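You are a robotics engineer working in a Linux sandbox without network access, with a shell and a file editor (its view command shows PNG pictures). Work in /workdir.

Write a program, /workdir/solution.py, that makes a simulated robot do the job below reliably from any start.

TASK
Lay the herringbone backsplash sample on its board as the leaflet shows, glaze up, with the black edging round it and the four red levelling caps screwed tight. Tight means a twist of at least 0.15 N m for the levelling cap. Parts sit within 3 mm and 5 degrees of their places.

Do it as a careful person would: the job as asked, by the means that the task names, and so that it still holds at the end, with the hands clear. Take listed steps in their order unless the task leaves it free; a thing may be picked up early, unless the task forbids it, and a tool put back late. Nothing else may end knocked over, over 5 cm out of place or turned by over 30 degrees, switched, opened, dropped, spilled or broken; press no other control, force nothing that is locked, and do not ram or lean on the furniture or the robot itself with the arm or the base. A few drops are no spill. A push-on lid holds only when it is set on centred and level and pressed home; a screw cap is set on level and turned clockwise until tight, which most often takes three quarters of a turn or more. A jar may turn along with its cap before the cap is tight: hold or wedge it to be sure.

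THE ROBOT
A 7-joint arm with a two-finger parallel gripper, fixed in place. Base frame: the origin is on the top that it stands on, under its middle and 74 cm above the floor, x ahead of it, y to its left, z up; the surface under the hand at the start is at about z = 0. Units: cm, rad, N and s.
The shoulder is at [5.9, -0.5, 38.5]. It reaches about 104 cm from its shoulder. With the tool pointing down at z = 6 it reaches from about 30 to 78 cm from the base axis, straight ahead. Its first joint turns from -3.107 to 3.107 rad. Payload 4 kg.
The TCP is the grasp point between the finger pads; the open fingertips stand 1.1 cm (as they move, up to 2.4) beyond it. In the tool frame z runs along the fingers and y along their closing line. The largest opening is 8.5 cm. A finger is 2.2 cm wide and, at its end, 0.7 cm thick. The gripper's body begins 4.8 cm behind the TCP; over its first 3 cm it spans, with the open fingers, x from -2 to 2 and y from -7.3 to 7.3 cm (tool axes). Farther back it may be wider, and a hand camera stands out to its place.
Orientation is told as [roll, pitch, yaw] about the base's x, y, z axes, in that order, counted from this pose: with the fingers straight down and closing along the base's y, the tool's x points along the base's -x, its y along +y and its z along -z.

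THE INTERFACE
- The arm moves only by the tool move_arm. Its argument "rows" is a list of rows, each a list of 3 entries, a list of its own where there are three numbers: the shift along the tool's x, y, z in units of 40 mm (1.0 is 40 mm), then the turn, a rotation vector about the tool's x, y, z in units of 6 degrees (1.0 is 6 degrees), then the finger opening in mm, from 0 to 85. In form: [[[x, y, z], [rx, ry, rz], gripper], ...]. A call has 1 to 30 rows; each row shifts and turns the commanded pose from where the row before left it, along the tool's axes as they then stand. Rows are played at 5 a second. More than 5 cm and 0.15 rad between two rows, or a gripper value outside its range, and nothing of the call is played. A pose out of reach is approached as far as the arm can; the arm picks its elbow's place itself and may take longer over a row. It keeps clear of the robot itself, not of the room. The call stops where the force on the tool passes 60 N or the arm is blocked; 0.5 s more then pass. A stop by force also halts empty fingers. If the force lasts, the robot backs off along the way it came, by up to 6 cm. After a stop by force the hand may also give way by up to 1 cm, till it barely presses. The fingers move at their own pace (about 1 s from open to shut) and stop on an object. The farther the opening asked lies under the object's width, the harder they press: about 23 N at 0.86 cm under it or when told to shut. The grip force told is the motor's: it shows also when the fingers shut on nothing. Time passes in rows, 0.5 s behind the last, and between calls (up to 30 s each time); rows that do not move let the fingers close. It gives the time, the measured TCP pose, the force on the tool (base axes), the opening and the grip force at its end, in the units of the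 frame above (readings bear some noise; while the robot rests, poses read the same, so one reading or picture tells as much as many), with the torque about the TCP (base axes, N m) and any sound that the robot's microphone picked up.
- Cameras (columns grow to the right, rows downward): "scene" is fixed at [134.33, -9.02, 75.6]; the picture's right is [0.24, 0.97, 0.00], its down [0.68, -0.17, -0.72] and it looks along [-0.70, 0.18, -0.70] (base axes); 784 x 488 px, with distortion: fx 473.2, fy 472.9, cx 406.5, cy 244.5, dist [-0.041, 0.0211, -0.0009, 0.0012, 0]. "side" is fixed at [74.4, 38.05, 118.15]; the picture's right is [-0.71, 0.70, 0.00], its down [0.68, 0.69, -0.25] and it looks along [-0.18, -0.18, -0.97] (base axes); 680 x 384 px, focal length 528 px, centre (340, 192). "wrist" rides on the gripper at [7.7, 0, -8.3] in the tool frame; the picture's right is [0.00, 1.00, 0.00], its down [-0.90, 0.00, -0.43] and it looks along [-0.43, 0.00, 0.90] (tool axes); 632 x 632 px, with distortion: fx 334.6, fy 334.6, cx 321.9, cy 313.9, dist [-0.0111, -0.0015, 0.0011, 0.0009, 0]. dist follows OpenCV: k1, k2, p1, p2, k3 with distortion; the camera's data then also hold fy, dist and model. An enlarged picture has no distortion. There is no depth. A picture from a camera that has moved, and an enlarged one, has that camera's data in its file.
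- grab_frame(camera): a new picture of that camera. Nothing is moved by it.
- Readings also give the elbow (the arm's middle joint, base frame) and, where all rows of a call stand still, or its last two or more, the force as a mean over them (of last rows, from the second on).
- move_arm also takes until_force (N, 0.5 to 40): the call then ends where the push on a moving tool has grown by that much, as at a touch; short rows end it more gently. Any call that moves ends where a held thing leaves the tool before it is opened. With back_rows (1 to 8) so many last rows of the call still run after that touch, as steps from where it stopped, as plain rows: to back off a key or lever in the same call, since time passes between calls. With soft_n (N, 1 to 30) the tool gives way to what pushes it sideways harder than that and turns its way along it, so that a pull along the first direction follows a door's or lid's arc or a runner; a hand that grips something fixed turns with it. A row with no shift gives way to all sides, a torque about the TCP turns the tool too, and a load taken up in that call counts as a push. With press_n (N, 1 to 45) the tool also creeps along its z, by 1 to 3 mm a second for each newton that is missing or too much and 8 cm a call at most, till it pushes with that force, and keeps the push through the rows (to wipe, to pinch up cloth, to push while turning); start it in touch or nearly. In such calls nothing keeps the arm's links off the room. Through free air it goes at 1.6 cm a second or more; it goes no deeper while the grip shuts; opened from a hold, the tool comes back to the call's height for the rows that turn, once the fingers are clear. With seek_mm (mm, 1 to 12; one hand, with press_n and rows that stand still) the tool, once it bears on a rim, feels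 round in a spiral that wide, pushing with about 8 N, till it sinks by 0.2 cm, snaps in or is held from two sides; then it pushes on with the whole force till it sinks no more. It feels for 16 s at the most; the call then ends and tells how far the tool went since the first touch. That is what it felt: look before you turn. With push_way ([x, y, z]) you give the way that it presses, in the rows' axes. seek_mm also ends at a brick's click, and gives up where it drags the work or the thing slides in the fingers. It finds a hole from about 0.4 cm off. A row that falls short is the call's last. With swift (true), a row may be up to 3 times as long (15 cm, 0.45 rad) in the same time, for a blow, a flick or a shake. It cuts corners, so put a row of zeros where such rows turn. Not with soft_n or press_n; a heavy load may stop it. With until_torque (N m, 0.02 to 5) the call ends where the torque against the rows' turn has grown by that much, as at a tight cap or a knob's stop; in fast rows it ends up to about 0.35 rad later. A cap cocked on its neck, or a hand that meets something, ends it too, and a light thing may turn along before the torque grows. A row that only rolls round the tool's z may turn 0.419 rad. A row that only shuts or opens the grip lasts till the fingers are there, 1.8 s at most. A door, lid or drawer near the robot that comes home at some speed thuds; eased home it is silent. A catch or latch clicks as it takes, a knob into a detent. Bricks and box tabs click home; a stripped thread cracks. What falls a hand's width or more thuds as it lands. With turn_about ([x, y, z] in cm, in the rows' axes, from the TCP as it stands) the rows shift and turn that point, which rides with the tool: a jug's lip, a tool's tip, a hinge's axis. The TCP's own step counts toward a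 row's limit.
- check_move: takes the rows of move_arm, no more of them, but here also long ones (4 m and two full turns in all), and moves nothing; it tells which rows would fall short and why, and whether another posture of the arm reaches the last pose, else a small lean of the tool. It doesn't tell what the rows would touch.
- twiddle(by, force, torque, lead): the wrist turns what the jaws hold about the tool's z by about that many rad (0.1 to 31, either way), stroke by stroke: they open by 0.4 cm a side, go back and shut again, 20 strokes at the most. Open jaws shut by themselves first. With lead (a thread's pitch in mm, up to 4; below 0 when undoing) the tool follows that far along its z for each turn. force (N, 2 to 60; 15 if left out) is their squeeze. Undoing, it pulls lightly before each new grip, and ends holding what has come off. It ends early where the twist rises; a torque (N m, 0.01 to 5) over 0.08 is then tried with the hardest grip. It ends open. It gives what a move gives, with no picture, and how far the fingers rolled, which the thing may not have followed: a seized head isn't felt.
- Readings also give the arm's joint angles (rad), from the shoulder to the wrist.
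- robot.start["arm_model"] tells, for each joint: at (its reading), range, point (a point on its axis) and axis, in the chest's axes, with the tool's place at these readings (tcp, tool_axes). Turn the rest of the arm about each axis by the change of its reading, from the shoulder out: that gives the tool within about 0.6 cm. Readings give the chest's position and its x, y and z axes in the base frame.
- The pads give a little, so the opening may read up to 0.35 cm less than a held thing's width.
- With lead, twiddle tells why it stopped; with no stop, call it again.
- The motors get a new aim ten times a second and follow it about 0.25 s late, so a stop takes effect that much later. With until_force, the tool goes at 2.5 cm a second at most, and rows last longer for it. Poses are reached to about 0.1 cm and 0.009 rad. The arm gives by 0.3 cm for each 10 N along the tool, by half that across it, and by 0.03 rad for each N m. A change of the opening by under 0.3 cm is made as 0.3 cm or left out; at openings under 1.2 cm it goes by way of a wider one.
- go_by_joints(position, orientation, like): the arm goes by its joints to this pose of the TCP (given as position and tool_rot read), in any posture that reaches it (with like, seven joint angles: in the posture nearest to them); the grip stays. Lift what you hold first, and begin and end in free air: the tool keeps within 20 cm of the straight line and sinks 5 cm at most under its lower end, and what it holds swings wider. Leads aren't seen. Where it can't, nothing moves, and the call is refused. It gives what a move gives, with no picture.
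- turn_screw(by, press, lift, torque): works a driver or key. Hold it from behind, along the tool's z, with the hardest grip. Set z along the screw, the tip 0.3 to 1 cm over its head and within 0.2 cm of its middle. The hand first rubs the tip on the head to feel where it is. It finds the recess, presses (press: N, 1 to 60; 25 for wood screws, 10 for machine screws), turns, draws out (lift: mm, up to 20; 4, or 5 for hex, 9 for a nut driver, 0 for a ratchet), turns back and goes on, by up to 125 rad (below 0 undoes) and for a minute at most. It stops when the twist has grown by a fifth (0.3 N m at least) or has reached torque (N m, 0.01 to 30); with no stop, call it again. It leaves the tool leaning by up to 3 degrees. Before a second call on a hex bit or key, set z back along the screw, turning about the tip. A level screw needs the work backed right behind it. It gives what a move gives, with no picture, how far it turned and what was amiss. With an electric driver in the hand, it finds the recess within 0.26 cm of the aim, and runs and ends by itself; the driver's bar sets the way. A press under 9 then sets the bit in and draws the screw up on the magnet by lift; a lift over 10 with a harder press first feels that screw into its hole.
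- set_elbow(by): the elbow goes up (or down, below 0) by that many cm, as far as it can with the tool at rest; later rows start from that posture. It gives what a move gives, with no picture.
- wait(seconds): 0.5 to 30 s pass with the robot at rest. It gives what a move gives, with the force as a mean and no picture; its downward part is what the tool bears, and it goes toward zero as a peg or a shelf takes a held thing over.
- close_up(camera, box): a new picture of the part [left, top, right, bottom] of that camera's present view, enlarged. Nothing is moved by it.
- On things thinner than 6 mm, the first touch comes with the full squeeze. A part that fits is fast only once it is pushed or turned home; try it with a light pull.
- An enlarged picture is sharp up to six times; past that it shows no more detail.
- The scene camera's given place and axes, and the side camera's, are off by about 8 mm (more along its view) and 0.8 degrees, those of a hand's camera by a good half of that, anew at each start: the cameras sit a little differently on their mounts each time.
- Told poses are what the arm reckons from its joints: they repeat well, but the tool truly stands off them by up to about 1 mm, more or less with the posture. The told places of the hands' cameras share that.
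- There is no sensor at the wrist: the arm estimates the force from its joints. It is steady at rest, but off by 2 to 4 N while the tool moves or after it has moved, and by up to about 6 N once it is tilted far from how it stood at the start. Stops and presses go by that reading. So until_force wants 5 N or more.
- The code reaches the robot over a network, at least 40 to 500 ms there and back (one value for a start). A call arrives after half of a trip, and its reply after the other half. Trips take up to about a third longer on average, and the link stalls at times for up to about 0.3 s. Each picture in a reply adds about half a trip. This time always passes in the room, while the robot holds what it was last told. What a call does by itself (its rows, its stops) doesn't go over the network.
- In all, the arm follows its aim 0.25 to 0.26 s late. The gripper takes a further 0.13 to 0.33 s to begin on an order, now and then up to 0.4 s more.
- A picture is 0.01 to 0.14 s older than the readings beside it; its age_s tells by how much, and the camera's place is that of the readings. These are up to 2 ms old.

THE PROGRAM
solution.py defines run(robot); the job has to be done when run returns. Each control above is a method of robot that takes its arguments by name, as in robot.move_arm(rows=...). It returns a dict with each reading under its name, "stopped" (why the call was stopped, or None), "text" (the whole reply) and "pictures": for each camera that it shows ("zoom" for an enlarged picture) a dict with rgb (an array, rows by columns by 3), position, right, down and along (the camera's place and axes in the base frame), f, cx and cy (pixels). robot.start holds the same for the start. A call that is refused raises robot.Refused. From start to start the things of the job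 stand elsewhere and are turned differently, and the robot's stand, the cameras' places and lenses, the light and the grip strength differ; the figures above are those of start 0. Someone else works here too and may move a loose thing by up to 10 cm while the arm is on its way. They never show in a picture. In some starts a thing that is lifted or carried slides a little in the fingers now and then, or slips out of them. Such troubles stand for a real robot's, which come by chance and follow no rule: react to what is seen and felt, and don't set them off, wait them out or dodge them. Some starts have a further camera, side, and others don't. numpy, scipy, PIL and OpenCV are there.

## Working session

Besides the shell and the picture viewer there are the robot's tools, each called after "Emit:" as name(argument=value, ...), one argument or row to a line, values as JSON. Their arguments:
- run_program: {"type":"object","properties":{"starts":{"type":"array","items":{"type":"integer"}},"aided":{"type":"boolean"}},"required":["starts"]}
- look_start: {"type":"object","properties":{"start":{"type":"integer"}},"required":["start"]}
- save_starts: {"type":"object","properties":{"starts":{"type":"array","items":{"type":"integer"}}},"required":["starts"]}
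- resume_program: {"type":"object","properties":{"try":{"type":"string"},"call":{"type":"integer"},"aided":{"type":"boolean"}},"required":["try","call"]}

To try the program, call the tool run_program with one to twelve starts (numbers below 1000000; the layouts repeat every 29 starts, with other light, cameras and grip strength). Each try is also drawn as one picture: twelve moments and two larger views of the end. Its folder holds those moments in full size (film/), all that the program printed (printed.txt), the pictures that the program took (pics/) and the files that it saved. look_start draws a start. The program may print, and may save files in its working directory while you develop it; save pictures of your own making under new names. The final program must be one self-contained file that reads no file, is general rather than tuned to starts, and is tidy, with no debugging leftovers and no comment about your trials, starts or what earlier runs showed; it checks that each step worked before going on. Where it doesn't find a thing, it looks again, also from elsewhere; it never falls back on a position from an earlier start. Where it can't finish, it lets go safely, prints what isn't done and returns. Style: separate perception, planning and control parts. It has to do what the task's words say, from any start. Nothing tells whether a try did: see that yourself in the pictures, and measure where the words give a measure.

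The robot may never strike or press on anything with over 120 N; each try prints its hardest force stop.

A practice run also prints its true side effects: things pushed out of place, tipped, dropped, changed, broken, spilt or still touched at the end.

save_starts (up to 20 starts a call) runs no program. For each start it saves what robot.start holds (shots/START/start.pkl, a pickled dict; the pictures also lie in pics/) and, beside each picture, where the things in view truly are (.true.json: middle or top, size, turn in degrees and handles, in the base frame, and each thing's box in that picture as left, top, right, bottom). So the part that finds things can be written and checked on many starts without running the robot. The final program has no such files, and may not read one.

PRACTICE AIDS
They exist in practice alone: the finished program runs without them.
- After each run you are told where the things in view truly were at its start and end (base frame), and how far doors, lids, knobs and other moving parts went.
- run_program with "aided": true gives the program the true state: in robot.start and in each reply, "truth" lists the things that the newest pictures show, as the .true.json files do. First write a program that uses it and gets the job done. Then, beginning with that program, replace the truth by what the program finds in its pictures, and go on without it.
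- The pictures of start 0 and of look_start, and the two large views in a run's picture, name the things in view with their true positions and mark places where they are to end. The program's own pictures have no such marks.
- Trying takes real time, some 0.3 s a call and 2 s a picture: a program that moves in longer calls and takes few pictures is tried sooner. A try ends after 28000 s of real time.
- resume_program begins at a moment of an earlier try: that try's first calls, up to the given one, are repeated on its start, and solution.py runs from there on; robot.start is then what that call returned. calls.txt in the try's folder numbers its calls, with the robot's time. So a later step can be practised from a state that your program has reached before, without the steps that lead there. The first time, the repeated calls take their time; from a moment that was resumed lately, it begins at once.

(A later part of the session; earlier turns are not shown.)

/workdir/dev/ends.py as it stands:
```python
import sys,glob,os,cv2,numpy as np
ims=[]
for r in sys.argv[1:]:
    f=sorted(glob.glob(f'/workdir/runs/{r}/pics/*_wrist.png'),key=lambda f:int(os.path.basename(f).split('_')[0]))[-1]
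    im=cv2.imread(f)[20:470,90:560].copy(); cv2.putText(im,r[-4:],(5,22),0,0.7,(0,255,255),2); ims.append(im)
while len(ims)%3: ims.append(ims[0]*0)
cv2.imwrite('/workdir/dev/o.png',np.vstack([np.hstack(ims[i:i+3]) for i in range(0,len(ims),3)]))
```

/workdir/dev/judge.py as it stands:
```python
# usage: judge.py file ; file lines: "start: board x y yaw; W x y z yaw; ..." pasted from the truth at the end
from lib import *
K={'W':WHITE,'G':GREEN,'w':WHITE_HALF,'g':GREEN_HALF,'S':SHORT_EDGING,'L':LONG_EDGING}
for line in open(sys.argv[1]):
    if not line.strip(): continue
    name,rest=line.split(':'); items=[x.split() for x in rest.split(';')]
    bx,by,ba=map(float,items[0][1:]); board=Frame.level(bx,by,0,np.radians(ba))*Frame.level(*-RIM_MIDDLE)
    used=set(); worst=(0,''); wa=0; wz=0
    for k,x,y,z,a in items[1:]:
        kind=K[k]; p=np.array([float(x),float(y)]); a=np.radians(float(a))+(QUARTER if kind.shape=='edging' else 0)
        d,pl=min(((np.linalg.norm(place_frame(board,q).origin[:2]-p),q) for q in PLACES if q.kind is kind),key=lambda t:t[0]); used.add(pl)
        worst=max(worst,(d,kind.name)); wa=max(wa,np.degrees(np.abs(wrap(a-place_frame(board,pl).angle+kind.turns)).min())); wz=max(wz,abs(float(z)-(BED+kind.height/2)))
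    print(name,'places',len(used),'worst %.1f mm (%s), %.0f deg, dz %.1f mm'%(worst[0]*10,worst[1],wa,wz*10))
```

```bash
cd /workdir && sed -n 1130,1480p solution.py
```

```text
def leaflet_distance(leaflet, points):
    """The distance from the sheet, from the foot that it stands on and from the strut between them."""
    x, y, z = np.moveaxis(leaflet.local(points), -1, 0)
    out, up = x * np.cos(SHEET_LEAN) + z * np.sin(SHEET_LEAN), z * np.cos(SHEET_LEAN) - x * np.sin(SHEET_LEAN)
    sheet = prism_distance(np.abs(out) - 0.3, up - SHEET_HEIGHT - 0.2)
    foot = prism_distance(np.abs(x + STAND_DEPTH / 2) - STAND_DEPTH / 2, z - 0.3)
    strut = np.maximum.reduce([out, up - SHEET_HEIGHT, -x - STAND_DEPTH])
    return np.minimum(prism_distance(np.minimum(sheet, foot), np.abs(y) - SHEET_WIDTH / 2),
                      prism_distance(strut, np.abs(y) - 12))


class Linkage:
    """The arm as upper arm, forearm and hand, with the elbow up."""

    def __init__(self, start):
        model = start["arm_model"]
        chest = Frame(np.array(start["chest axes"], float).T, np.array(start["chest position"], float))
        points, axes = chest([*model["point"], model["tcp"]]), np.array(model["axis"]) @ chest.axes.T
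        self.shoulder = np.array([*points[0, :2], points[1, 2]])
        self.upper, self.fore, self.hand = (abs((points[i + 2] - points[i]) @ axes[i + 1]) for i in (1, 3, 5))
        self.most_bend = model["range"][3][1] - 0.08

    def solve(self, origins, fingers):
        """Azimuth, the upper arm's lean, the elbow's bend, and where the elbow and the wrist are."""
        wrist = origins - self.hand * fingers
        reach = wrist - self.shoulder
        span, azimuth = np.linalg.norm(reach, axis=1), np.arctan2(reach[:, 1], reach[:, 0])
        bend = np.arccos(np.clip((span ** 2 - self.upper ** 2 - self.fore ** 2) / (2 * self.upper * self.fore), -1, 1))
        lean = np.arccos(reach[:, 2] / span) - np.arctan2(self.fore * np.sin(bend),
                                                          self.upper + self.fore * np.cos(bend))
        upward = np.column_stack([np.sin(lean) * np.cos(azimuth), np.sin(lean) * np.sin(azimuth), np.cos(lean)])
        return azimuth, lean, bend, self.shoulder + self.upper * upward, wrist

    def posture(self, pose):
        """Joint angles near to those for a pose that is upright or leans along its heading."""
        azimuth, lean, bend, _, _ = (value[0] for value in self.solve(pose.origin[None], pose.axes[None, :, 2]))
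        fingers = np.arctan2(pose.axes[:, 2] @ direction(azimuth), pose.axes[2, 2]) % (2 * np.pi)
        turn = wrap(coordinates(pose)[3] - azimuth)
        return [float(angle) for angle in (azimuth, lean, 0, bend, 0, fingers - lean - bend, turn)]

    def links(self, rows, fingers):
        """Whether each row of coordinates is in easy reach, and points along the arm for it."""
        azimuth, _, bend, elbow, wrist = self.solve(rows[:, :3], fingers)
        wrist_bend = np.arccos(np.clip(((wrist - elbow) * fingers).sum(axis=1) / self.fore, -1, 1))
        easy = ((bend > 0.33) & (bend < self.most_bend) & (wrist_bend < 1.9)
                & (np.abs(rows[:, 3] - azimuth) < 2.45) & (np.abs(azimuth) < 1.8))
        points = [elbow + share * (wrist - elbow) for share in np.linspace(0, 1, 8)]
        points += [elbow + share * (self.shoulder - elbow) for share in np.linspace(0.1, 0.6, 6)]
        return easy, np.stack(points, axis=1)


def top_of(part):
    return heights(part.kind, part.frame).max()


@dataclass
class Scene:
    """What is known of the work: `laid` holds the part that lies in each finished place."""
    board: Frame
    leaflet: Frame
    table: Table = None
    loose: list = field(default_factory=list)
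    laid: dict = field(default_factory=dict)

    def move_board(self, board):
        change, self.board = board * self.board.inverse(), board
        for part in self.laid.values():
            part.frame = change * part.frame

    def wanted(self, kind):
        return sum(place.kind is kind and place not in self.laid for place in PLACES)

    def lacks(self, kind):
        """Whether fewer parts of the kind are known for sure than are wanted."""
        return self.wanted(kind) > sum(part.kind is kind and part.score > 0 and not part.failures
                                       for part in self.loose)

    def is_on_stud(self, part):
        gaps = np.linalg.norm(self.board.local(part.frame.origin)[:2] - STUDS, axis=1)
        return part.kind is CAP and part.frame.lean < 0.4 and gaps.min() < 0.9

    def slot_under(self, part):
        """The free place that an edging lies along, in it or on it; or None."""
        for place in PLACES:
            miss = place_frame(self.board, place).inverse() * part.frame
            if (part.kind.shape == "edging" and place.kind is part.kind and place not in self.laid
                    and np.all(np.abs([*miss.origin[:2], np.sin(miss.angle)]) < (2.5, 0.6, 0.05))):
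                return place
        return None

    def low_distance(self, points, but=None):
        """The distance from the board with its rim, spacers and studs, and from the parts."""
        z, outside = points[..., 2], board_distance(self.board, points)
        rim = np.maximum(outside, -outside - RIM_WIDTH)
        gaps = [prism_distance(outside, z - BED), prism_distance(rim, z - RIM_TOP)]
        for middles, radius, top in ((STUDS, STUD_RADIUS, STUD_TOP), (SPACERS[:, :2], SPACER_RADIUS, RIM_TOP)):
            nearest = np.linalg.norm(self.board.local(points)[..., None, :2] - middles, axis=-1).min(axis=-1)
            gaps.append(prism_distance(nearest - radius, z - top))
        gaps += [prism_distance(part_distance(part, points), z - top_of(part))
                 for part in (*self.loose, *self.laid.values()) if part is not but]
        return np.min(gaps, axis=0)

    def travel_height(self):
        """How high the underside of a carried part has to be."""
        return max([STUD_TOP, *map(top_of, (*self.loose, *self.laid.values()))]) + 0.9

    def above(self, pose, part):
        """The tool's pose at a part, raised as far as that part has to be for travel."""
        return raised(pose, self.travel_height() - heights(part.kind, part.frame).min())


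@dataclass
class Move:
    """A part is to be carried to `goal`; or slid there along `track`, or by `nudges`, with the fingers on its top."""
    part: Part
    hold: Frame  # the tool in the part's frame
    opening: float
    goal: Frame
    cost: float
    place: Place = None
    track: list = None
    nudges: list = None

    @property
    def first_pose(self):
        return self.part.frame * self.hold


def holds(kind, pitches, astray=False):
    """(cost, the tool in the part's frame) for the ways of gripping a part across its width.

    A part that has gone astray may have to be taken farther from its middle, or with a smaller bite.
    """
    offsets = (0,) if kind is CAP else (0, -0.7, 0.7) if kind.length == kind.width else (0, -1, 1, -2.1, 2.1)
    if astray and kind is not CAP:
        offsets += (-0.3 * kind.length, 0.3 * kind.length)
    leans = [(pitch, 0.0) for pitch in pitches]
    if kind.shape == "edging":
        leans += [(0.0, roll) for roll in (-0.08, 0.08, -0.16, 0.16)]
    lifts = (0, 0.2, 0.4) if astray else (0,)
    for turn, offset, (pitch, roll), lift in itertools.product(kind.turns, offsets, leans, lifts):
        pose = hand_pose(direction(turn) * (offset + np.sin(pitch) * FINGER_WIDTH / 2), turn, pitch, roll)
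        pose = pose.nudged([0, 0, -fingertip(kind.grip_width), 0, 0, 0])
        height = kind.grip_height - min(abs(pitch), 0.1) * 1.2 + lift
        yield 1.5 * abs(offset) + 40 * abs(pitch) + 60 * abs(roll) + 20 * lift, raised(
            pose, height - lowest_finger(pose, kind.grip_width))


def cap_righting_holds(cap):
    """(cost, hold) for gripping a toppled cap, whose axis leans toward its x, from the side of its top."""
    for slant, (heading, sign) in itertools.product((0.0, 0.2, 0.4, 0.6, 0.8), ((np.pi, -1), (0.0, 1))):
        across = cap.frame.lean - slant  # between the fingers and the cap's axis
        if cap.is_upturned:
            tip = np.array([np.sin(across), 0, CAP_FLANGE / 2 - np.cos(across)])
        else:
            across = np.clip(across, 0, QUARTER)
            tip = np.array([0.5 * np.sin(across), 0, 0.8 + np.sin(across) * FINGER_WIDTH / 2])
        if sign * slant < 0.65:
            yield 5 * abs(slant - 0.6), hand_pose(tip, heading, sign * across).nudged(
                [0, 0, -fingertip(cap.grip_width), 0, 0, 0])


def edging_righting_holds(edging):
    """(cost, hold) for gripping a rolled edging askew, so that the hand has room to roll it back."""
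    skew = SKEW * np.sign(edging.roll)
    for (heading, sign), offset in itertools.product(((0, 1), (np.pi, -1)), (0, -1.5, 1.5, -3, 3)):
        yield abs(offset), hand_pose((offset, 0, 0.78), heading, 0, sign * skew).nudged(
            [0, 0, -fingertip(edging.grip_width), 0, 0, 0])


def ways_to_hold(part, pitches):
    """(cost, hold) for the part as it lies."""
    if part.kind is CAP and part.is_toppled:
        return list(cap_righting_holds(part))
    usual = list(holds(part.kind, pitches, part.astray))
    return [*edging_righting_holds(part), *((cost + 50, hold) for cost, hold in usual)] if part.roll else usual


def is_askew(hold):
    return abs(hold.axes[2, 1]) > 0.8 * SKEW


def feels_rolled(part, hold, width):
    """Whether an edging that was thought upright is as wide between the fingers as only a rolled one is."""
    return part.kind.shape == "edging" and not part.is_toppled and width > part.kind.width + 0.05 + abs(hold.axes[2, 1])


def pressing_pose(point, heading, pitch, opening):
    """The tool with the lowest edge of its fingertips on a point."""
    edge = [-np.sign(pitch) * FINGER_WIDTH / 2, 0, fingertip(opening)]
    return hand_pose(point - hand_axes((heading, pitch, 0)) @ edge, heading, pitch)


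def squared(hold):
    """The hold once the closing pads have rolled the part square to them; in a skew grip friction prevents that."""
    roll = 0.0 if is_askew(hold) else np.arcsin(hold.axes[2, 1])
    return hold.nudged([0, 0, fingertip(0), roll, 0, 0]).nudged([0, 0, -fingertip(0), 0, 0, 0])


def landing_lean(part, hold):
    """How a shifted part is set down: level, or if it is toppled so that it falls onto its next face."""
    if is_askew(hold):
        edge = Frame.level(0, np.sign(part.roll) * part.kind.width / 2)
        return edge.nudged([0, 0, 0, -np.sign(part.roll) * ROLL_BACK, 0, 0]) * edge.inverse()
    if part.kind is not CAP or not part.is_toppled:
        return Frame.level(0, 0)
    lean = np.clip(np.arccos(-hold.axes[2, 2]) - 0.6, 0, 2.1 if part.is_upturned else 0.55)
    frame = Frame.level(0, 0).nudged([0, 0, 0, 0, lean, 0])
    return raised(frame, -frame(np.vstack(cap_solids()))[:, 2].min())


def release_pose(move, hold):
    """Where the tool lets go of a part that it holds in that way."""
    pose = move.goal * hold
    if move.place is None or move.part.kind is CAP:
        return pose
    return raised(pose, max(RELEASE_HEIGHT - lowest_finger(pose, move.part.grip_width), 0))


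def away_from_studs(place):
    """The direction, in the board's frame, that takes a part off the studs beside its place, not under it."""
    frame, push = Frame.level(place.x, place.y, 0, place.angle), np.zeros(3)
    half = np.array([place.kind.length, place.kind.width, 0]) / 2
    for stud in frame.local(np.column_stack([STUDS, np.zeros(4)])):
        gap = np.clip(stud, -half, half) - stud
        if 0 < np.linalg.norm(gap) < 0.6:
            push += frame.axes @ gap / np.linalg.norm(gap)
    return np.clip(push, -1, 1)


def away_from_rim(place):
    """The direction, in the board's frame, from the rim's square edge toward the spacers' slopes."""
    corners = Frame.level(place.x - RIM_MIDDLE[0], place.y - RIM_MIDDLE[1], 0, place.angle)(part_corners(place.kind))
    near = np.abs(corners[:, :2]) > RIM_INSIDE - 0.2
    return np.array([*-np.sign((np.sign(corners[:, :2]) * near).sum(axis=0)), 0])


def towards(board, frame):
    """The direction across a part that points to the middle of the board."""
    return frame.axes[:, 1] * np.sign(frame.local(board.origin)[1])


def tile_nudges(tile, target):
    """Small steps that take a tile from where it lies to its cell, and then round it: wider after each failure."""
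    frame = tile.frame
    turn = min((wrap(target.angle + QUARTER * count - frame.angle) for count in range(4)), key=abs)
    start, end = np.array([*frame.origin[:2], frame.angle]), np.array([*target.origin[:2], frame.angle + turn])
    count = max(np.linalg.norm(end[:2] - start[:2]) / 0.4, abs(turn) / 0.06)
    way = [Frame.level(x, y, 0, angle) for x, y, angle in np.linspace(start, end, int(count) + 2)]
    ring = 0.2 * max(tile.failures, 1) * np.array([(1, 1), (-1, 1), (-1, -1), (1, -1), (1, 1), (0, 0)])
    way += [way[-1] * Frame.level(x, y) for x, y in ring]
    return [after * before.inverse() for before, after in zip(way, way[1:])]


def edging_nudges(onward, inward):
    """Small steps that take an edging off the rim, in a zigzag along its slot, and then to and fro till it sinks."""
    steps = [0.2 * inward] + [0.35 * onward + 0.25 * sign * inward for sign in (0, -1, 1, -1, 1, 0, 0, 0)]
    steps += [-0.2 * inward] + [-0.7 * onward, 0.7 * onward] * 4
    return [Frame.level(*step) for step in steps]


class Planner:
    """Chooses grips, ways and viewpoints that the arm can reach without touching anything."""

    def __init__(self, linkage, scene):
        self.linkage, self.scene = linkage, scene

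    def clearance(self, rows, opening, load=None):
        """How far the arm and a held (kind, frame in the tool's) stay from tall things; -9 out of reach."""
        rows = np.atleast_2d(rows)
        axes, balls = hand_axes(rows[:, 3:]), hand_balls(opening)
        if load:
            kind, frame = load
            stretch, radius = (kind.length - kind.width) / 2, 0.6 * kind.width
            middles = frame([(x, 0, kind.height / 2) for x in np.linspace(-stretch, stretch, 15)])
            balls = np.vstack([balls, np.column_stack([middles, np.full(15, radius)])])
        easy, links = self.linkage.links(rows, axes[:, :, 2])
        centres = rows[:, None, :3] + np.einsum("nij,bj->nbi", axes, balls[:, :3])
        gaps = [leaflet_distance(self.scene.leaflet, centres) - balls[:, 3],
                leaflet_distance(self.scene.leaflet, links) - 5.5,
                np.linalg.norm(centres[..., :2] - self.linkage.shoulder[:2], axis=-1) - 7.5 - balls[:, 3]]
        if self.scene.table:
            clutter = prism_distance(self.scene.table.clutter_distance(centres), centres[..., 2] - CLUTTER_HEIGHT)
            gaps.append(np.maximum(clutter - balls[:, 3] + CLEARANCE, LEAST_CLEARANCE + 0.01))
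        return np.where(easy, np.concatenate(gaps, axis=1).min(axis=1), -9.0)

    def strain(self, poses, opening, lift=6.0):
        """What it costs to work at each pose and to rise from it; infinite where that can't be done."""
        rows = np.array([coordinates(pose) for pose in poses])
        gap = np.minimum(self.clearance(rows, opening), self.clearance(rows + [0, 0, lift, 0, 0, 0], opening))
        twist = np.abs(rows[:, 3] - np.arctan2(rows[:, 1], rows[:, 0]))
        cost = twist + 6 * np.maximum(twist - 1.7, 0) + np.maximum(4 - gap, 0) + 25 * (gap < CLEARANCE)
        return np.where(gap >= LEAST_CLEARANCE, cost, np.inf)

    def body_is_clear(self, pose, part, opening):
        """Whether the hand behind its fingers stays off the table, the board and the other parts."""
        body = hand_balls(opening)
        body = body[body[:, 2] < -2]
        centres = pose(body[:, :3])
        return (np.minimum(self.scene.low_distance(centres, part), centres[:, 2]) - body[:, 3]).min() > 0.2

    def finger_room(self, pose, part):
        """The room beside the fingers as they hold the part; none if the hand's body meets something low."""
        if not self.body_is_clear(pose, part, part.grip_width):
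            return 0.0
        for room in (1.4, 1.0, 0.7, 0.5):
            fingers = np.vstack([finger_points(part.grip_width + 2 * out, (0, 0.8, 1.6, 2.4, 3.2))
                                 for out in (0, room / 2, room)])
            if self.scene.low_distance(pose(fingers), part).min() > 0:
                return room
        return 0.0

    def grips(self, part, pitches):
        """(cost, hold, opening) for the grips that suit the part where it lies, the best first."""
        costs, ways = zip(*ways_to_hold(part, pitches))
        costs = costs + 5 * part.failures * np.random.default_rng(part.failures).random(len(costs))
        costs += self.strain([part.frame * hold for hold in ways], part.grip_width + 1.4)
        most = 0.6 if self.scene.slot_under(part) else np.inf  # so that the outer finger comes down on the rim
        for index in np.argsort(costs)[:np.isfinite(costs).sum()]:
            room = min(self.finger_room(part.frame * ways[index], part), most)
            if room:
                yield costs[index] + 3 * (1.4 - room), ways[index], part.grip_width + room

    def laying(self, part, place):
        """The best move that takes the part straight to its place, or None."""
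        scene, moves = self.scene, []
        if part.is_toppled:
            return None
        bias = 0.04 * away_from_studs(place) + (0.1 if part.kind.shape == "tile" else 0.05) * away_from_rim(place)
        target = place_frame(scene.board * Frame.level(*bias), place)
        studs = scene.board(np.column_stack([STUDS, np.zeros(4)]))
        pitches = (0.0,) if part.kind is CAP else GENTLE_PITCHES
        for cost, hold, opening in itertools.islice(self.grips(part, pitches), 24):
            options = [Move(part, hold, opening, target * Frame.level(0, 0, 0, turn), cost, place)
                       for turn in part.kind.turns]
            poses = [release_pose(move, squared(hold)) for move in options]
            for move, pose, strain in zip(options, poses, self.strain(poses, WIDEST if part.kind is CAP else opening)):
                fingers = pose(finger_points(part.grip_width + 0.4))
                if np.isfinite(strain) and np.linalg.norm((fingers[:, None] - studs)[..., :2], axis=-1).min() > 0.85:
                    moves.append(replace(move, cost=cost + strain))
        return min(moves, key=lambda move: move.cost, default=None)

    def is_handy(self, part, frame):
        """Whether the part could be gripped from straight above, with reach to spare, if it lay there."""
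        if not 27 < np.linalg.norm((frame.origin - self.linkage.shoulder)[:2]) < 70.5:
            return False
        poses = [frame * hold for cost, hold in holds(part.kind, (0.0,)) if cost == 0]
        strains = self.strain(poses, WIDEST)
        return any(strain < 4 and self.finger_room(pose, part) >= 1.0 for pose, strain in zip(poses, strains))
```

```bash
cd /workdir && cat > dev/end59.txt <<'EOF'
3049: b 53.8 18.4 135; w 60.1 24.8 2.1 -135; W 54.5 26.7 2.1 -135; W 54.4 11.5 2.1 45; W 62.1 11.5 2.1 -135; W 46.8 26.7 2.1 -134; w 48.7 13.3 2.1 -45; G 50.6 19.1 2.1 136; g 52.5 32.5 2.1 44; G 43.0 19.1 2.1 -45; G 58.3 19.1 2.1 135; g 56.4 5.7 2.1 -135; G 65.9 19.1 2.1 -45; S 64.5 8.8 2.4 135; S 44.0 29.1 2.4 135; L 46.2 10.7 2.4 45
3050: b 46.7 25.5 135; w 41.6 20.4 2.1 135; W 47.4 33.8 2.1 45; W 39.8 33.8 2.1 44; W 47.4 18.6 2.1 -134; W 55.0 18.5 2.1 45; w 53.1 31.9 2.1 135; G 35.9 26.2 2.1 135; g 45.5 39.5 2.1 -134; G 58.9 26.1 2.1 -45; G 43.6 26.2 2.1 135; g 49.2 12.8 2.1 -137; G 51.2 26.2 2.1 135; S 57.5 15.8 2.4 135; S 37.0 36.2 2.4 135; L 39.0 17.9 2.4 45
3051: b 46.8 24.6 141; w 52.6 31.6 2.1 -40; W 48.2 17.8 2.1 -129; W 39.1 32.3 2.1 -130; W 46.7 33.0 2.1 -129; W 55.8 18.5 2.1 51; w 42.3 19.1 2.1 140; G 51.2 25.8 2.1 141; g 50.6 12.2 2.1 142; G 36.0 24.3 2.1 -40; G 43.6 25.0 2.1 -39; g 44.2 38.5 2.1 -129; G 58.8 26.5 2.1 -39; S 58.5 16.1 2.4 141; S 36.1 34.4 2.4 141; L 39.9 16.3 2.4 50
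3052: b 53.8 18.5 135; w 48.7 13.5 2.1 46; W 54.4 11.6 2.1 45; W 62.1 11.5 2.1 45; W 54.5 26.7 2.1 -135; W 46.8 26.8 2.1 45; w 60.3 24.9 2.1 45; G 50.7 19.2 2.1 135; g 56.4 5.8 2.1 135; G 43.0 19.1 2.1 -45; G 58.3 19.1 2.1 136; g 52.5 32.6 2.1 136; G 65.9 19.1 2.1 135; S 44.1 29.1 2.4 135; S 64.5 8.8 2.4 -45; L 46.2 10.8 2.4 45
3053: b 45.8 -11.6 44; w 40.8 -6.5 2.1 134; W 38.8 -12.1 2.1 134; W 38.7 -19.8 2.1 135; W 54.1 -12.4 2.1 -46; W 54.1 -4.7 2.1 134; w 52.1 -18.0 2.1 44; G 46.4 -16.0 2.1 -136; g 33.1 -14.0 2.1 -48; G 46.3 -23.7 2.1 44; G 46.5 -8.4 2.1 -136; g 59.8 -10.4 2.1 134; G 46.6 -0.7 2.1 44; S 35.9 -22.2 2.4 44; S 56.7 -2.0 2.4 45; L 38.2 -3.8 2.4 134
3054: b 52.9 16.5 133; w 59.5 22.6 2.1 -47; W 53.9 24.7 2.1 -138; W 53.2 9.5 2.1 -138; W 60.9 9.1 2.1 43; W 46.3 25.0 2.1 43; w 47.6 11.6 2.1 134; G 42.2 17.5 2.1 133; g 52.1 30.5 2.1 42; G 65.0 16.7 2.1 -47; G 57.4 16.9 2.1 133; g 55.0 3.7 2.1 132; G 49.7 17.2 2.1 -47; S 43.5 27.5 2.4 133; S 63.2 6.4 2.4 -47; L 44.9 9.1 2.4 43
3055: b 56.7 19.9 135; w 51.6 14.8 2.1 136; W 57.4 12.9 2.1 -134; W 49.7 28.2 2.1 45; W 65.0 13.0 2.1 -135; W 57.4 28.2 2.1 -135; w 63.1 26.3 2.1 44; G 68.9 20.6 2.1 135; g 55.5 33.9 2.1 135; G 45.9 20.5 2.1 135; G 53.6 20.5 2.1 -44; g 59.3 7.2 2.1 -135; G 61.2 20.6 2.1 -45; S 67.5 10.3 2.4 135; S 47.0 30.6 2.4 135; L 49.1 12.2 2.4 45
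3056: b 53.2 16.4 136; w 48.2 11.3 2.1 -134; W 53.8 24.8 2.1 46; W 46.1 24.7 2.1 46; W 61.6 9.5 2.1 -135; W 54.0 9.4 2.1 -135; w 59.5 22.9 2.1 135; G 65.4 17.2 2.1 135; g 55.9 3.8 2.1 -44; G 42.4 17.0 2.1 -45; G 50.1 17.1 2.1 -44; g 51.8 30.5 2.1 46; G 57.7 17.2 2.1 136; S 64.1 6.9 2.4 136; S 43.3 27.0 2.4 -44; L 45.6 8.7 2.4 46
3057: b 49.9 6.1 90; w 59.0 6.1 2.1 0; W 56.3 11.5 2.1 1; W 50.8 16.9 2.1 180; W 45.5 0.6 2.1 -180; W 51.0 -4.7 2.1 -179; w 42.8 6.0 2.1 -1; G 53.6 3.3 2.1 -90; g 42.9 -4.8 2.1 0; G 59.1 -1.9 2.1 90; G 42.7 14.1 2.1 -90; g 58.9 16.9 2.1 90; G 48.2 8.8 2.1 90; S 50.5 20.5 2.4 -90; S 50.7 -8.4 2.4 91; L 39.1 5.9 2.4 -180
3058: b 50.0 3.6 86; w 42.9 4.2 2.1 -95; W 45.2 -1.5 2.1 176; W 56.8 8.5 2.1 -4; W 51.8 14.3 2.1 176; W 50.2 -7.3 2.1 176; w 59.0 3.0 2.1 -4; G 43.5 12.3 2.1 -94; g 59.8 13.7 2.1 86; G 53.5 0.7 2.1 -94; G 58.5 -5.1 2.1 86; g 42.1 -6.6 2.1 177; G 48.5 6.5 2.1 -95; S 49.6 -10.8 2.4 86; S 51.8 18.0 2.4 -94; L 39.2 4.4 2.4 176
EOF
cd dev && python3 judge.py end59.txt && python3 ends.py $(cd ../runs; ls -d 059_*) 
```

```text
3049 places 15 worst 1.1 mm (short edging), 1 deg, dz 0.5 mm
3050 places 15 worst 1.0 mm (green tile), 2 deg, dz 0.5 mm
3051 places 15 worst 1.9 mm (white tile), 1 deg, dz 0.5 mm
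3052 places 15 worst 1.3 mm (short edging), 1 deg, dz 0.5 mm
3053 places 15 worst 2.2 mm (green half tile), 2 deg, dz 0.5 mm
3054 places 15 worst 1.6 mm (white tile), 1 deg, dz 0.5 mm
3055 places 15 worst 1.2 mm (short edging), 1 deg, dz 0.5 mm
3056 places 15 worst 1.2 mm (green tile), 1 deg, dz 0.5 mm
3057 places 15 worst 2.0 mm (long edging), 1 deg, dz 0.5 mm
3058 places 15 worst 1.4 mm (green tile), 1 deg, dz 0.5 mm
```

View /workdir/dev/o.png

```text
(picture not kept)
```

```bash
cd /workdir && sed -n 1480,1900p solution.py
```

```text
    def obstacles(self, part, margin):
        """A lookup of what lies at points round the part: one bit for each loose part, the top bit for the rest."""
        scene, scale, half = self.scene, 4, 200
        steps = np.arange(-half, half + 1) / scale
        points = box_corners(steps, steps, (0,)).reshape(len(steps), -1, 3) + part.frame.origin * [1, 1, 0]
        fixed = np.minimum.reduce([board_distance(scene.board, points), leaflet_distance(scene.leaflet, points) - 0.7,
                                   scene.table.room(points)])
        bits = (fixed < margin).astype(np.int64) << 62
        for index, other in enumerate(scene.loose[:62]):
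            if other is not part:
                bits |= (part_distance(other, points) < margin).astype(np.int64) << index

        def lookup(places):
            """For x, y and angle of the part along the last axis, the bits of all that it would touch."""
            x, y = np.meshgrid(np.linspace(-0.5, 0.5, int(part.kind.length / 1.3) + 2) * part.kind.length,
                               np.linspace(-0.5, 0.5, 4) * part.kind.width)
            spots = (places[..., :1] + 1j * places[..., 1:2] - complex(*part.frame.origin[:2])
                     + (x + 1j * y).ravel() * np.exp(1j * places[..., 2:])) * scale
            rows, columns = (np.clip(np.rint(v).astype(int) + half, 0, 2 * half) for v in (spots.real, spots.imag))
            return np.bitwise_or.reduce(bits[rows, columns], axis=-1)
        return lookup

    def places_round(self, part, radius, spacing, turns):
        """x, y and angle for the part at places within easy reach, and what it costs to bring it there."""
        steps = np.arange(-radius, radius + 0.1, spacing)
        change = box_corners(steps, steps, turns)
        places = change + [*part.frame.origin[:2], part.frame.angle]
        span = np.linalg.norm(places[:, :2] - self.linkage.shoulder[:2], axis=1)
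        cost = np.hypot(change[:, 0], change[:, 1]) + 8 * np.abs(change[:, 2])
        order = [i for i in np.argsort(cost) if 27 < span[i] < 70.5]
        return places[order], cost[order]

    def slides(self, part):
        """(move, the parts in its way) for straight slides that make a tile handy, those least hindered first."""
        ends, costs = self.places_round(part, 33, 1.5, np.radians([0, -15, 15, -30, 30, -50, 50, -70, 70]))
        start, lookup = np.array([*part.frame.origin[:2], part.frame.angle]), self.obstacles(part, 0.4)
        met = self.obstacles(part, 1.5)(ends)
        for share in np.linspace(0.06, 1, 16):
            met |= lookup(start + share * (ends - start))
        costs = costs + [np.inf if bits >> 62 else 100 * bin(bits).count("1") for bits in met]
        for index in np.argsort(costs)[:min(np.isfinite(costs).sum(), 300)]:
            blockers = [other for bit, other in enumerate(self.scene.loose[:62]) if met[index] >> bit & 1]
            others = [other for other in self.scene.loose if other not in blockers]
            unhindered = Planner(self.linkage, replace(self.scene, loose=others))
            goal = Frame.level(*ends[index, :2], 0, ends[index, 2])
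            track = unhindered.is_handy(part, goal) and unhindered.track(part, goal)
            if track:
                hold = part.frame.inverse() * track[0]
                yield Move(part, hold, SLIDING_OPENING, goal, 20 + costs[index], track=track), blockers

    def track(self, part, goal):
        """Poses for fingers that press on a tile, if need be near its end, and take it to the goal; or None."""
        turn, stretch = wrap(goal.angle - part.frame.angle), (part.kind.length - part.kind.width) / 2
        outward = np.arctan2(part.frame.origin[1], part.frame.origin[0] - self.linkage.shoulder[0])
        near_end = -np.sign(part.frame.axes[:, 0] @ direction(outward)) * (stretch + 0.8)
        pitches = np.array([*STEEP_PITCHES[3:], 0.95])
        for along, swing in itertools.product((0, near_end), (0, -0.25, 0.25, -0.5, 0.5, -0.8, 0.8, -1.3, 1.3)):
            ends = np.array([[*frame([along, 0, part.kind.height]), outward + swing + turned]
                             for frame, turned in ((part.frame, 0), (goal, turn))])
            usable = [pitches[np.isfinite(self.strain([pressing_pose(end[:3], end[3], pitch, SLIDING_OPENING)
                                                       for pitch in pitches], SLIDING_OPENING, 4))] for end in ends]
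            pairs = sorted((pair for pair in itertools.product(*usable) if pair[0] * pair[1] > 0),
                           key=lambda pair: abs(pair[0]) + 2 * abs(pair[0] - pair[1]))
            for pair in pairs[:4]:
                poses = [pressing_pose(row[:3], *row[3:], SLIDING_OPENING)
                         for row in np.linspace(*np.column_stack([ends, pair]), 13)]
                if (np.isfinite(self.strain(poses, SLIDING_OPENING, 4).max())
                        and all(self.body_is_clear(pose, part, SLIDING_OPENING) for pose in poses)):
                    return poses
        return None

    def shifting(self, part, keep_clear=None):
        """A move that sets the part down on a free spot where it is handy, or None."""
        grips = list(itertools.islice(self.grips(part, STEEP_PITCHES), 4))
        if not grips:
            return None
        spots, costs = self.places_round(part, 42, 2.0, np.radians(np.arange(-90, 91, 30)))
        free = self.obstacles(part, 3.5 if part.is_toppled else 2.0)(spots) == 0
        leans = [landing_lean(part, hold) for _, hold, _ in grips]
        for spot, cost in zip(spots[free], costs[free]):
            level = Frame.level(*spot[:2], 0, spot[2])
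            if keep_clear is not None and part_distance(Part(part.kind, level), keep_clear).min() < 7:
                continue
            strains = self.strain([level * lean * hold for lean, (_, hold, _) in zip(leans, grips)], WIDEST)
            for lean, (effort, hold, opening), strain in zip(leans, grips, strains):
                if strain < 25 and self.finger_room(level * lean * hold, part) >= 1.0 and self.is_handy(part, level):
                    return Move(part, hold, opening, level * lean, 50 + effort + cost)
        return None

    def fetching(self, part, depth=2):
        """A move that brings a part nearer to being handy: of that part, or of one in its way; or None."""
        slidable = part.kind.shape == "tile" and not part.astray
        slide, blockers = next(self.slides(part), (None, ())) if slidable else (None, ())
        if slide and not blockers:
            return slide
        move = self.shifting(part)
        if move or not depth:
            return move
        way = np.linspace(part.frame.origin, slide.goal.origin, 12) if slide else part.frame.origin[None]
        beside = [p for p in self.scene.loose
                  if p is not part and part_distance(p, part.frame(part_corners(part.kind))).min() < 3]
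        for other in sorted(blockers or beside, key=lambda p: np.linalg.norm(p.frame.origin)):
            move = self.shifting(other, way) or self.fetching(other, depth - 1)
            if move:
                return replace(move, cost=move.cost + 100)
        return None

    def nudging(self, part, place):
        """A move for a tile that has just missed its cell, or an edging that has fallen on its slot; or None."""
        target = place_frame(self.scene.board, place)
        miss = target.inverse() * part.frame
        if (part.kind.shape == "tile" and np.linalg.norm(miss.origin[:2]) < 2.0 and miss.origin[2] < 1.3
                and np.abs(wrap(miss.angle + part.kind.turns)).min() < 0.3):
            return Move(part, None, 0.0, target, 0.0, place, nudges=tile_nudges(part, target))
        if self.scene.slot_under(part) is place and not part.failures:
            return Move(part, None, 0.0, target, 0.0, place)
        return None

    def next_move(self, place):
        """The next thing to do so that a part comes to the place, or None. Strays are dealt with first."""
        movable = [part for part in self.scene.loose if part.failures < 4]
        strays = [part for part in movable if part.astray]
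        for parts in (strays, movable):
            suited = [part for part in parts if part.kind is place.kind]
            for plan, chosen in ((lambda part: self.nudging(part, place), suited),
                                 (lambda part: self.laying(part, place), suited),
                                 (self.fetching, strays if parts is strays else suited)):
                moves = [move for move in map(plan, chosen) if move]
                if moves:
                    return min(moves, key=lambda move: move.cost + 15 * (move.part.failures + (not move.part.score)))
        return None

    def touching(self, point, angle, opening, near):
        """A pose, as like `near` as may be, with the fingertips on a point and square to that angle; or None."""
        options = box_corners(angle + QUARTER * np.arange(4), (0, 0.1, -0.1, 0.25), (0,))[:, :2]
        poses = [pressing_pose(point, heading, pitch, opening) for heading, pitch in options]
        costs = 8 * np.abs(wrap(options[:, 0] - coordinates(near)[3])) + 150 * np.abs(options[:, 1])
        costs += self.strain(poses, opening)
        return poses[np.argmin(costs)] if np.isfinite(costs).any() else None

    def viewpoint(self, point, distance, near, mount):
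        """A pose, as like `near` as may be, from which the wrist camera sees the point above the fingers."""
        heading, pitch = coordinates(near)[3:5]
        options = box_corners((0, -0.5, 0.5, -1, 1, -1.6, 1.6, -2.4, 2.4), (0, 0.2, -0.2, 0.45, -0.45, 0.7),
                              (1, 1.4, 2))
        poses, costs = [], []
        for (turn, lean, stretch), rise in itertools.product(options, (0.14, 0.4)):
            pose = hand_pose(np.zeros(3), heading + turn, np.clip(pitch + lean, -0.45, 0.85))
            sight = mount(distance * stretch * np.array([0, -np.sin(rise), np.cos(rise)]))
            poses.append(Frame(pose.axes, point - pose(sight)))
            costs.append(6 * abs(turn) + 8 * abs(lean) + 8 * (stretch - 1) + 4 * rise)
        costs = costs + self.strain(poses, WIDEST, 0)
        for index in np.argsort(costs)[:np.isfinite(costs).sum()]:
            line = np.linspace(poses[index](mount.origin), point, 30)[:-3]
            if (lowest_finger(poses[index], 0) > self.scene.travel_height()
                    and leaflet_distance(self.scene.leaflet, line).min() > 2):
                return poses[index]
        return None

    def route(self, start, goal, opening, load=None):
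        """Poses to pass on a free way to the goal, as low and as short as may be; or None."""
        first, last = coordinates(start), coordinates(goal)
        roomy = min(CLEARANCE, *self.clearance([first, last], opening, load))
        for needed, count in ((roomy, 600), (roomy, 2000), (min(roomy, LEAST_CLEARANCE), 2000)):
            def is_free(a, b):
                return self.clearance(between(a, b, 1.5, 0.1), opening, load).min() > needed - 0.05

            if is_free(first, last):
                return [goal]
            stops = self.roadmap_way(first, last, count, needed, opening, load)
            way, at = [], 0
            while stops and at < len(stops) - 1:
                at = max(i for i in range(at + 1, len(stops)) if i == at + 1 or is_free(stops[at], stops[i]))
                way.append(hand_pose(stops[at][:3], *stops[at][3:]))
            if way:
                return way
        return None

    def roadmap_way(self, first, last, count, needed, opening, load):
        """The shortest free chain through coordinates that are strewn round the straight way; or None."""
        random = np.random.default_rng(count)
        shares = np.clip(random.uniform(-0.2, 1.2, (count, 2)), 0, 1)
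        nodes = first + shares[:, [0, 0, 0, 1, 0, 0]] * (last - first)
        nodes[:, :2] += random.normal(size=(count, 2)) * random.choice([3, 8, 16], (count, 1))
        nodes[:, 3] += random.normal(size=count) * random.choice([0, 0.6], count)
        leans = random.choice([0, 0, 0, 0.25, -0.25], count)
        nodes[:, 4] += leans
        nodes[:, 2] += random.choice([0, 0, 0, 0, 9, 19, 29], count) + np.abs(leans) * (load[0].length if load else 4)
        nodes = np.vstack([first, last, nodes[self.clearance(nodes, opening, load) > needed]])
        scaled = nodes * [1, 1, 1, 10, 20, 20]
        lengths, near = (found[:, 1:] for found in cKDTree(scaled).query(scaled, min(13, len(nodes))))
        rows = np.linspace(nodes[:, None], nodes[near], 10)[1:-1].reshape(-1, 6)
        gaps = np.concatenate([self.clearance(chunk, opening, load) for chunk in np.array_split(rows, 8)])
        one, slot = np.nonzero(gaps.reshape(8, *near.shape).min(axis=0) > needed - 0.05)
        heights = nodes[one, 2] + nodes[near[one, slot], 2]
        costs = lengths[one, slot] * (heights if load else 1) + 1e-6
        graph = csr_matrix((costs, (one, near[one, slot])), shape=(len(nodes),) * 2)
        onward, chain = dijkstra(graph, directed=False, indices=1, return_predecessors=True)[1], [0]
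        while chain[-1] not in (1, -9999):
            chain.append(onward[chain[-1]])
        return list(nodes[chain]) if chain[-1] == 1 else None


# ======================================================================================================
# Control
# ======================================================================================================

TOUCH = 6.0
PRESS = 7.0
PROOF_TWIST = CAP_TIGHT + 0.05
FINAL_TWIST = 3 * CAP_TIGHT


class Hindered(Exception):
    """A step did not go as planned; the message tells how."""


TROUBLES = (Hindered, ValueError, cv2.error)  # the latter two come from fits to pictures that show too little


class Arm:
    """The robot's arm, hand and cameras.

    Rows count from the commanded pose, so `aim` keeps track of it. Each wrist picture sets it afresh,
    which makes the moves that follow relative to what that picture shows.
    """
    UNTURNED = np.diag([-1.0, 1.0, -1.0])

    def __init__(self, robot):
        self.robot, self.reading = robot, robot.start
        self.opening = WIDEST
        self.camera_error = np.zeros(6)
        self.mount, self.offset, self._mountings = None, np.zeros(3), []
        self._learn_mount(View(robot.start["pictures"]["wrist"]))
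        self.aim = self.pose

    @property
    def pose(self):
        axes = Rotation.from_euler("xyz", self.reading["tool_rot"]).as_matrix() @ self.UNTURNED
        return Frame(axes, self.reading["position"] + self.offset)

    @property
    def width(self):
        return self.reading["gripper_width"]

    @property
    def is_contorted(self):
        """Whether the elbow has sunk, or the wrist is wound up, straight or bent the other way round."""
        _, _, elbow, _, forearm, wrist, hand = self.reading["joint angles"]
        return wrist < 0.1 or abs(forearm) > 1.6 or abs(elbow) > 1.4 or abs(hand) > 3.0

    def is_at_aim(self, distance, turn):
        miss = self.aim.inverse() * self.pose
        return np.linalg.norm(miss.origin) < distance and Rotation.from_matrix(miss.axes).magnitude() < turn

    def _do(self, control, **arguments):
        try:
            reply = getattr(self.robot, control)(**arguments)
        except self.robot.Refused as refusal:
            raise Hindered(f"{control} was refused: {refusal}") from None
        if "position" in reply:
            self.reading = reply
        return reply

    def _learn_mount(self, view):
        """The told camera's place on the tool, and the offset between the told places of the two."""
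        self._mountings.append((self.pose.axes, view.told.axes, view.told.origin - self.reading["position"]))
        tools, cameras, shifts = (np.array(column) for column in zip(*self._mountings))
        matrix = np.vstack([np.hstack([tool, np.eye(3)[:, :2]]) for tool in tools] + [0.3 * np.eye(5)[3:]])
        solution = np.linalg.lstsq(matrix, np.append(shifts, [0, 0]), rcond=None)[0]
        turn = Rotation.from_matrix(tools.transpose(0, 2, 1) @ cameras).mean()
        self.mount, self.offset = Frame(turn.as_matrix(), solution[:3]), np.append(solution[3:], 0)

    def look(self):
        """A wrist picture with the hand masked out."""
        view = View(self._do("grab_frame", camera="wrist")["pictures"]["wrist"])
        self._learn_mount(view)
        view.camera = view.told.nudged(self.camera_error)
        self.aim = view.tool = view.told * self.mount.inverse()
        return view.without(*map(view.tool, hand_solids(self.width)))

    def look_closely(self, point):
        """A wrist picture of the surroundings of a point, enlarged."""
        view = self.look()
        pixel, depth = view.project(point)
        half = 2.6 * view.focal[0] / max(depth, 8)
        middle = np.clip(pixel, half, np.array(view.open.shape[::-1]) - half)
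        box = np.concatenate([middle - half, middle + half]).astype(int).tolist()
        enlarged = View(self._do("close_up", camera="wrist", box=box)["pictures"]["zoom"])
        enlarged.camera = view.camera * view.told.inverse() * enlarged.told
        return enlarged

    def look_from_room(self):
        return View(self._do("grab_frame", camera="scene")["pictures"]["scene"])

    def _play(self, poses, stride, turn, **options):
        """Goes through the poses on straight ways. Gives the reason if it was stopped."""
        stops = [coordinates(pose) for pose in (self.aim, *poses)]
        way = np.vstack([stops[0], *(between(a, b, stride, turn)[1:] for a, b in zip(stops, stops[1:]))])
        frames = [hand_pose(row[:3], *row[3:]) for row in way]
        steps = [before.inverse() * after for before, after in zip(frames, frames[1:])]
        rows = [[(step.origin / 4).tolist(), (Rotation.from_matrix(step.axes).as_rotvec() / np.radians(6)).tolist(),
                 self.opening * 10] for step in steps]
        for first in range(0, len(rows), 30):
            stopped = self._do("move_arm", rows=rows[first:first + 30], **options)["stopped"]
            if stopped:
                self.aim = self.pose
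                return stopped
        self.aim = poses[-1]
        return None

    def move(self, *poses, stride=4.0):
        """Moves through free air."""
        stopped = self._play(poses, stride, 0.13)
        if not self.is_at_aim(0.25, 0.03):
            self._do("wait", seconds=1.0)
        arrived = not stopped and self.is_at_aim(1.8, 0.1)
        if not self.is_at_aim(0.25, 0.03):
            self.aim = self.pose
        if not arrived:
            raise Hindered(f"a move was stopped: {stopped or 'it fell short'}")

    def feel(self, *poses, stride=0.5):
        """Moves slowly and stops at a touch. Tells whether there was one."""
        return self._play(poses, stride, 0.05, until_force=TOUCH) is not None

    def settle(self, pose, points):
        """Corrects the pose till these points, which ride with the tool, stand where they should in plan.

        Every move ends a little off, and a picture's place tells best by how much.
        """
        for _ in range(6):
            self.look()
            if np.abs(pose.local(self.aim(points)) - points)[:, :2].max() < 0.07 or self.feel(pose):
                return

    def drag(self, *poses, stride=0.8):
        """Moves while pressing downward on what the fingertips touch."""
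        stopped = self._play(poses, stride, 0.04, press_n=PRESS, push_way=(-UP @ self.aim.axes).tolist())
        self.aim = self.pose
        if stopped:
            raise Hindered(f"a slide was stopped: {stopped}")

    def seek(self):
        """Feels round for the spot where the held part sinks."""
        self._do("move_arm", rows=[[[0, 0, 0], [0, 0, 0], self.opening * 10]] * 3, press_n=PRESS + 1, seek_mm=6)
        self.aim = self.pose

    def swing(self, pose, posture):
        """Goes to a pose by the joints, so that the arm takes up that posture."""
        turn = Rotation.from_matrix(pose.axes @ self.UNTURNED).as_euler("xyz")
        stopped = self._do("go_by_joints", position=(pose.origin - self.offset).tolist(), orientation=turn.tolist(),
                           like=posture)["stopped"]
        self.aim = self.pose
        if stopped:
            raise Hindered(f"a move was stopped: {stopped}")

    def raise_elbow(self):
        if abs(self.reading["joint angles"][2]) > 0.4:
            self._do("set_elbow", by=20)
            self.aim = self.pose

    def set_fingers(self, opening):
        if abs(opening - self.opening) > 0.05:
            self.opening = float(np.clip(opening, 0, WIDEST))
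            self._do("move_arm", rows=[[[0, 0, 0], [0, 0, 0], self.opening * 10]])

    def grip(self, part):
        self.set_fingers(part.grip_width - 1.5)

    def holds(self, part):
        return -0.45 < self.width - part.grip_width < 0.3

    def twist(self, angle, torque):
        """Turns the cap between the fingers, clockwise if the angle is above 0, and lets go.

        Gives how far the fingers turned before the twist rose to the torque, or None if it never did.
        """
        reply = self._do("twiddle", by=angle, torque=torque, lead=float(np.copysign(CAP_LEAD_MM, angle)))
        self.aim, self.opening = self.pose, self.width
        return abs(reply["fingers rolled"]) if "rose" in (reply["stopped"] or "") else None

    def unwind(self):
        """Turns the hand back from the end of its joint's range, where twisting leaves it."""
        step = self.reading["joint angles"][6] / 10 / np.radians(6)
        self._do("move_arm", rows=[[[0, 0, 0], [0, 0, step], self.opening * 10]] * 10)
        self.aim = self.pose
        self.raise_elbow()

    def unscrew(self, cap):
        """Undoes the cap between the fingers, and draws it off its stud."""
        for _ in range(3):
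            self.twist(-4 * np.pi, 2 * FINAL_TWIST)
            if self.holds(cap):
                self.grip(cap)
                self.feel(raised(self.aim, 1.5))
                break
        self.unwind()

    def screw_tight(self):
        """Runs the cap down, gives it a last firm turn, and tells whether it then stands the proof twist."""
        firm = tight = False
        for _ in range(9):
            turned = self.twist(4 * np.pi, PROOF_TWIST)
            if turned is None:
                continue
            tight = firm and turned < 1.5
            if tight:
                break
            self.twist(0.8, FINAL_TWIST)
            firm = True
        self.unwind()
        return tight


# ======================================================================================================
# The job
# ======================================================================================================

SURVEY_HEIGHT = 42.0
```

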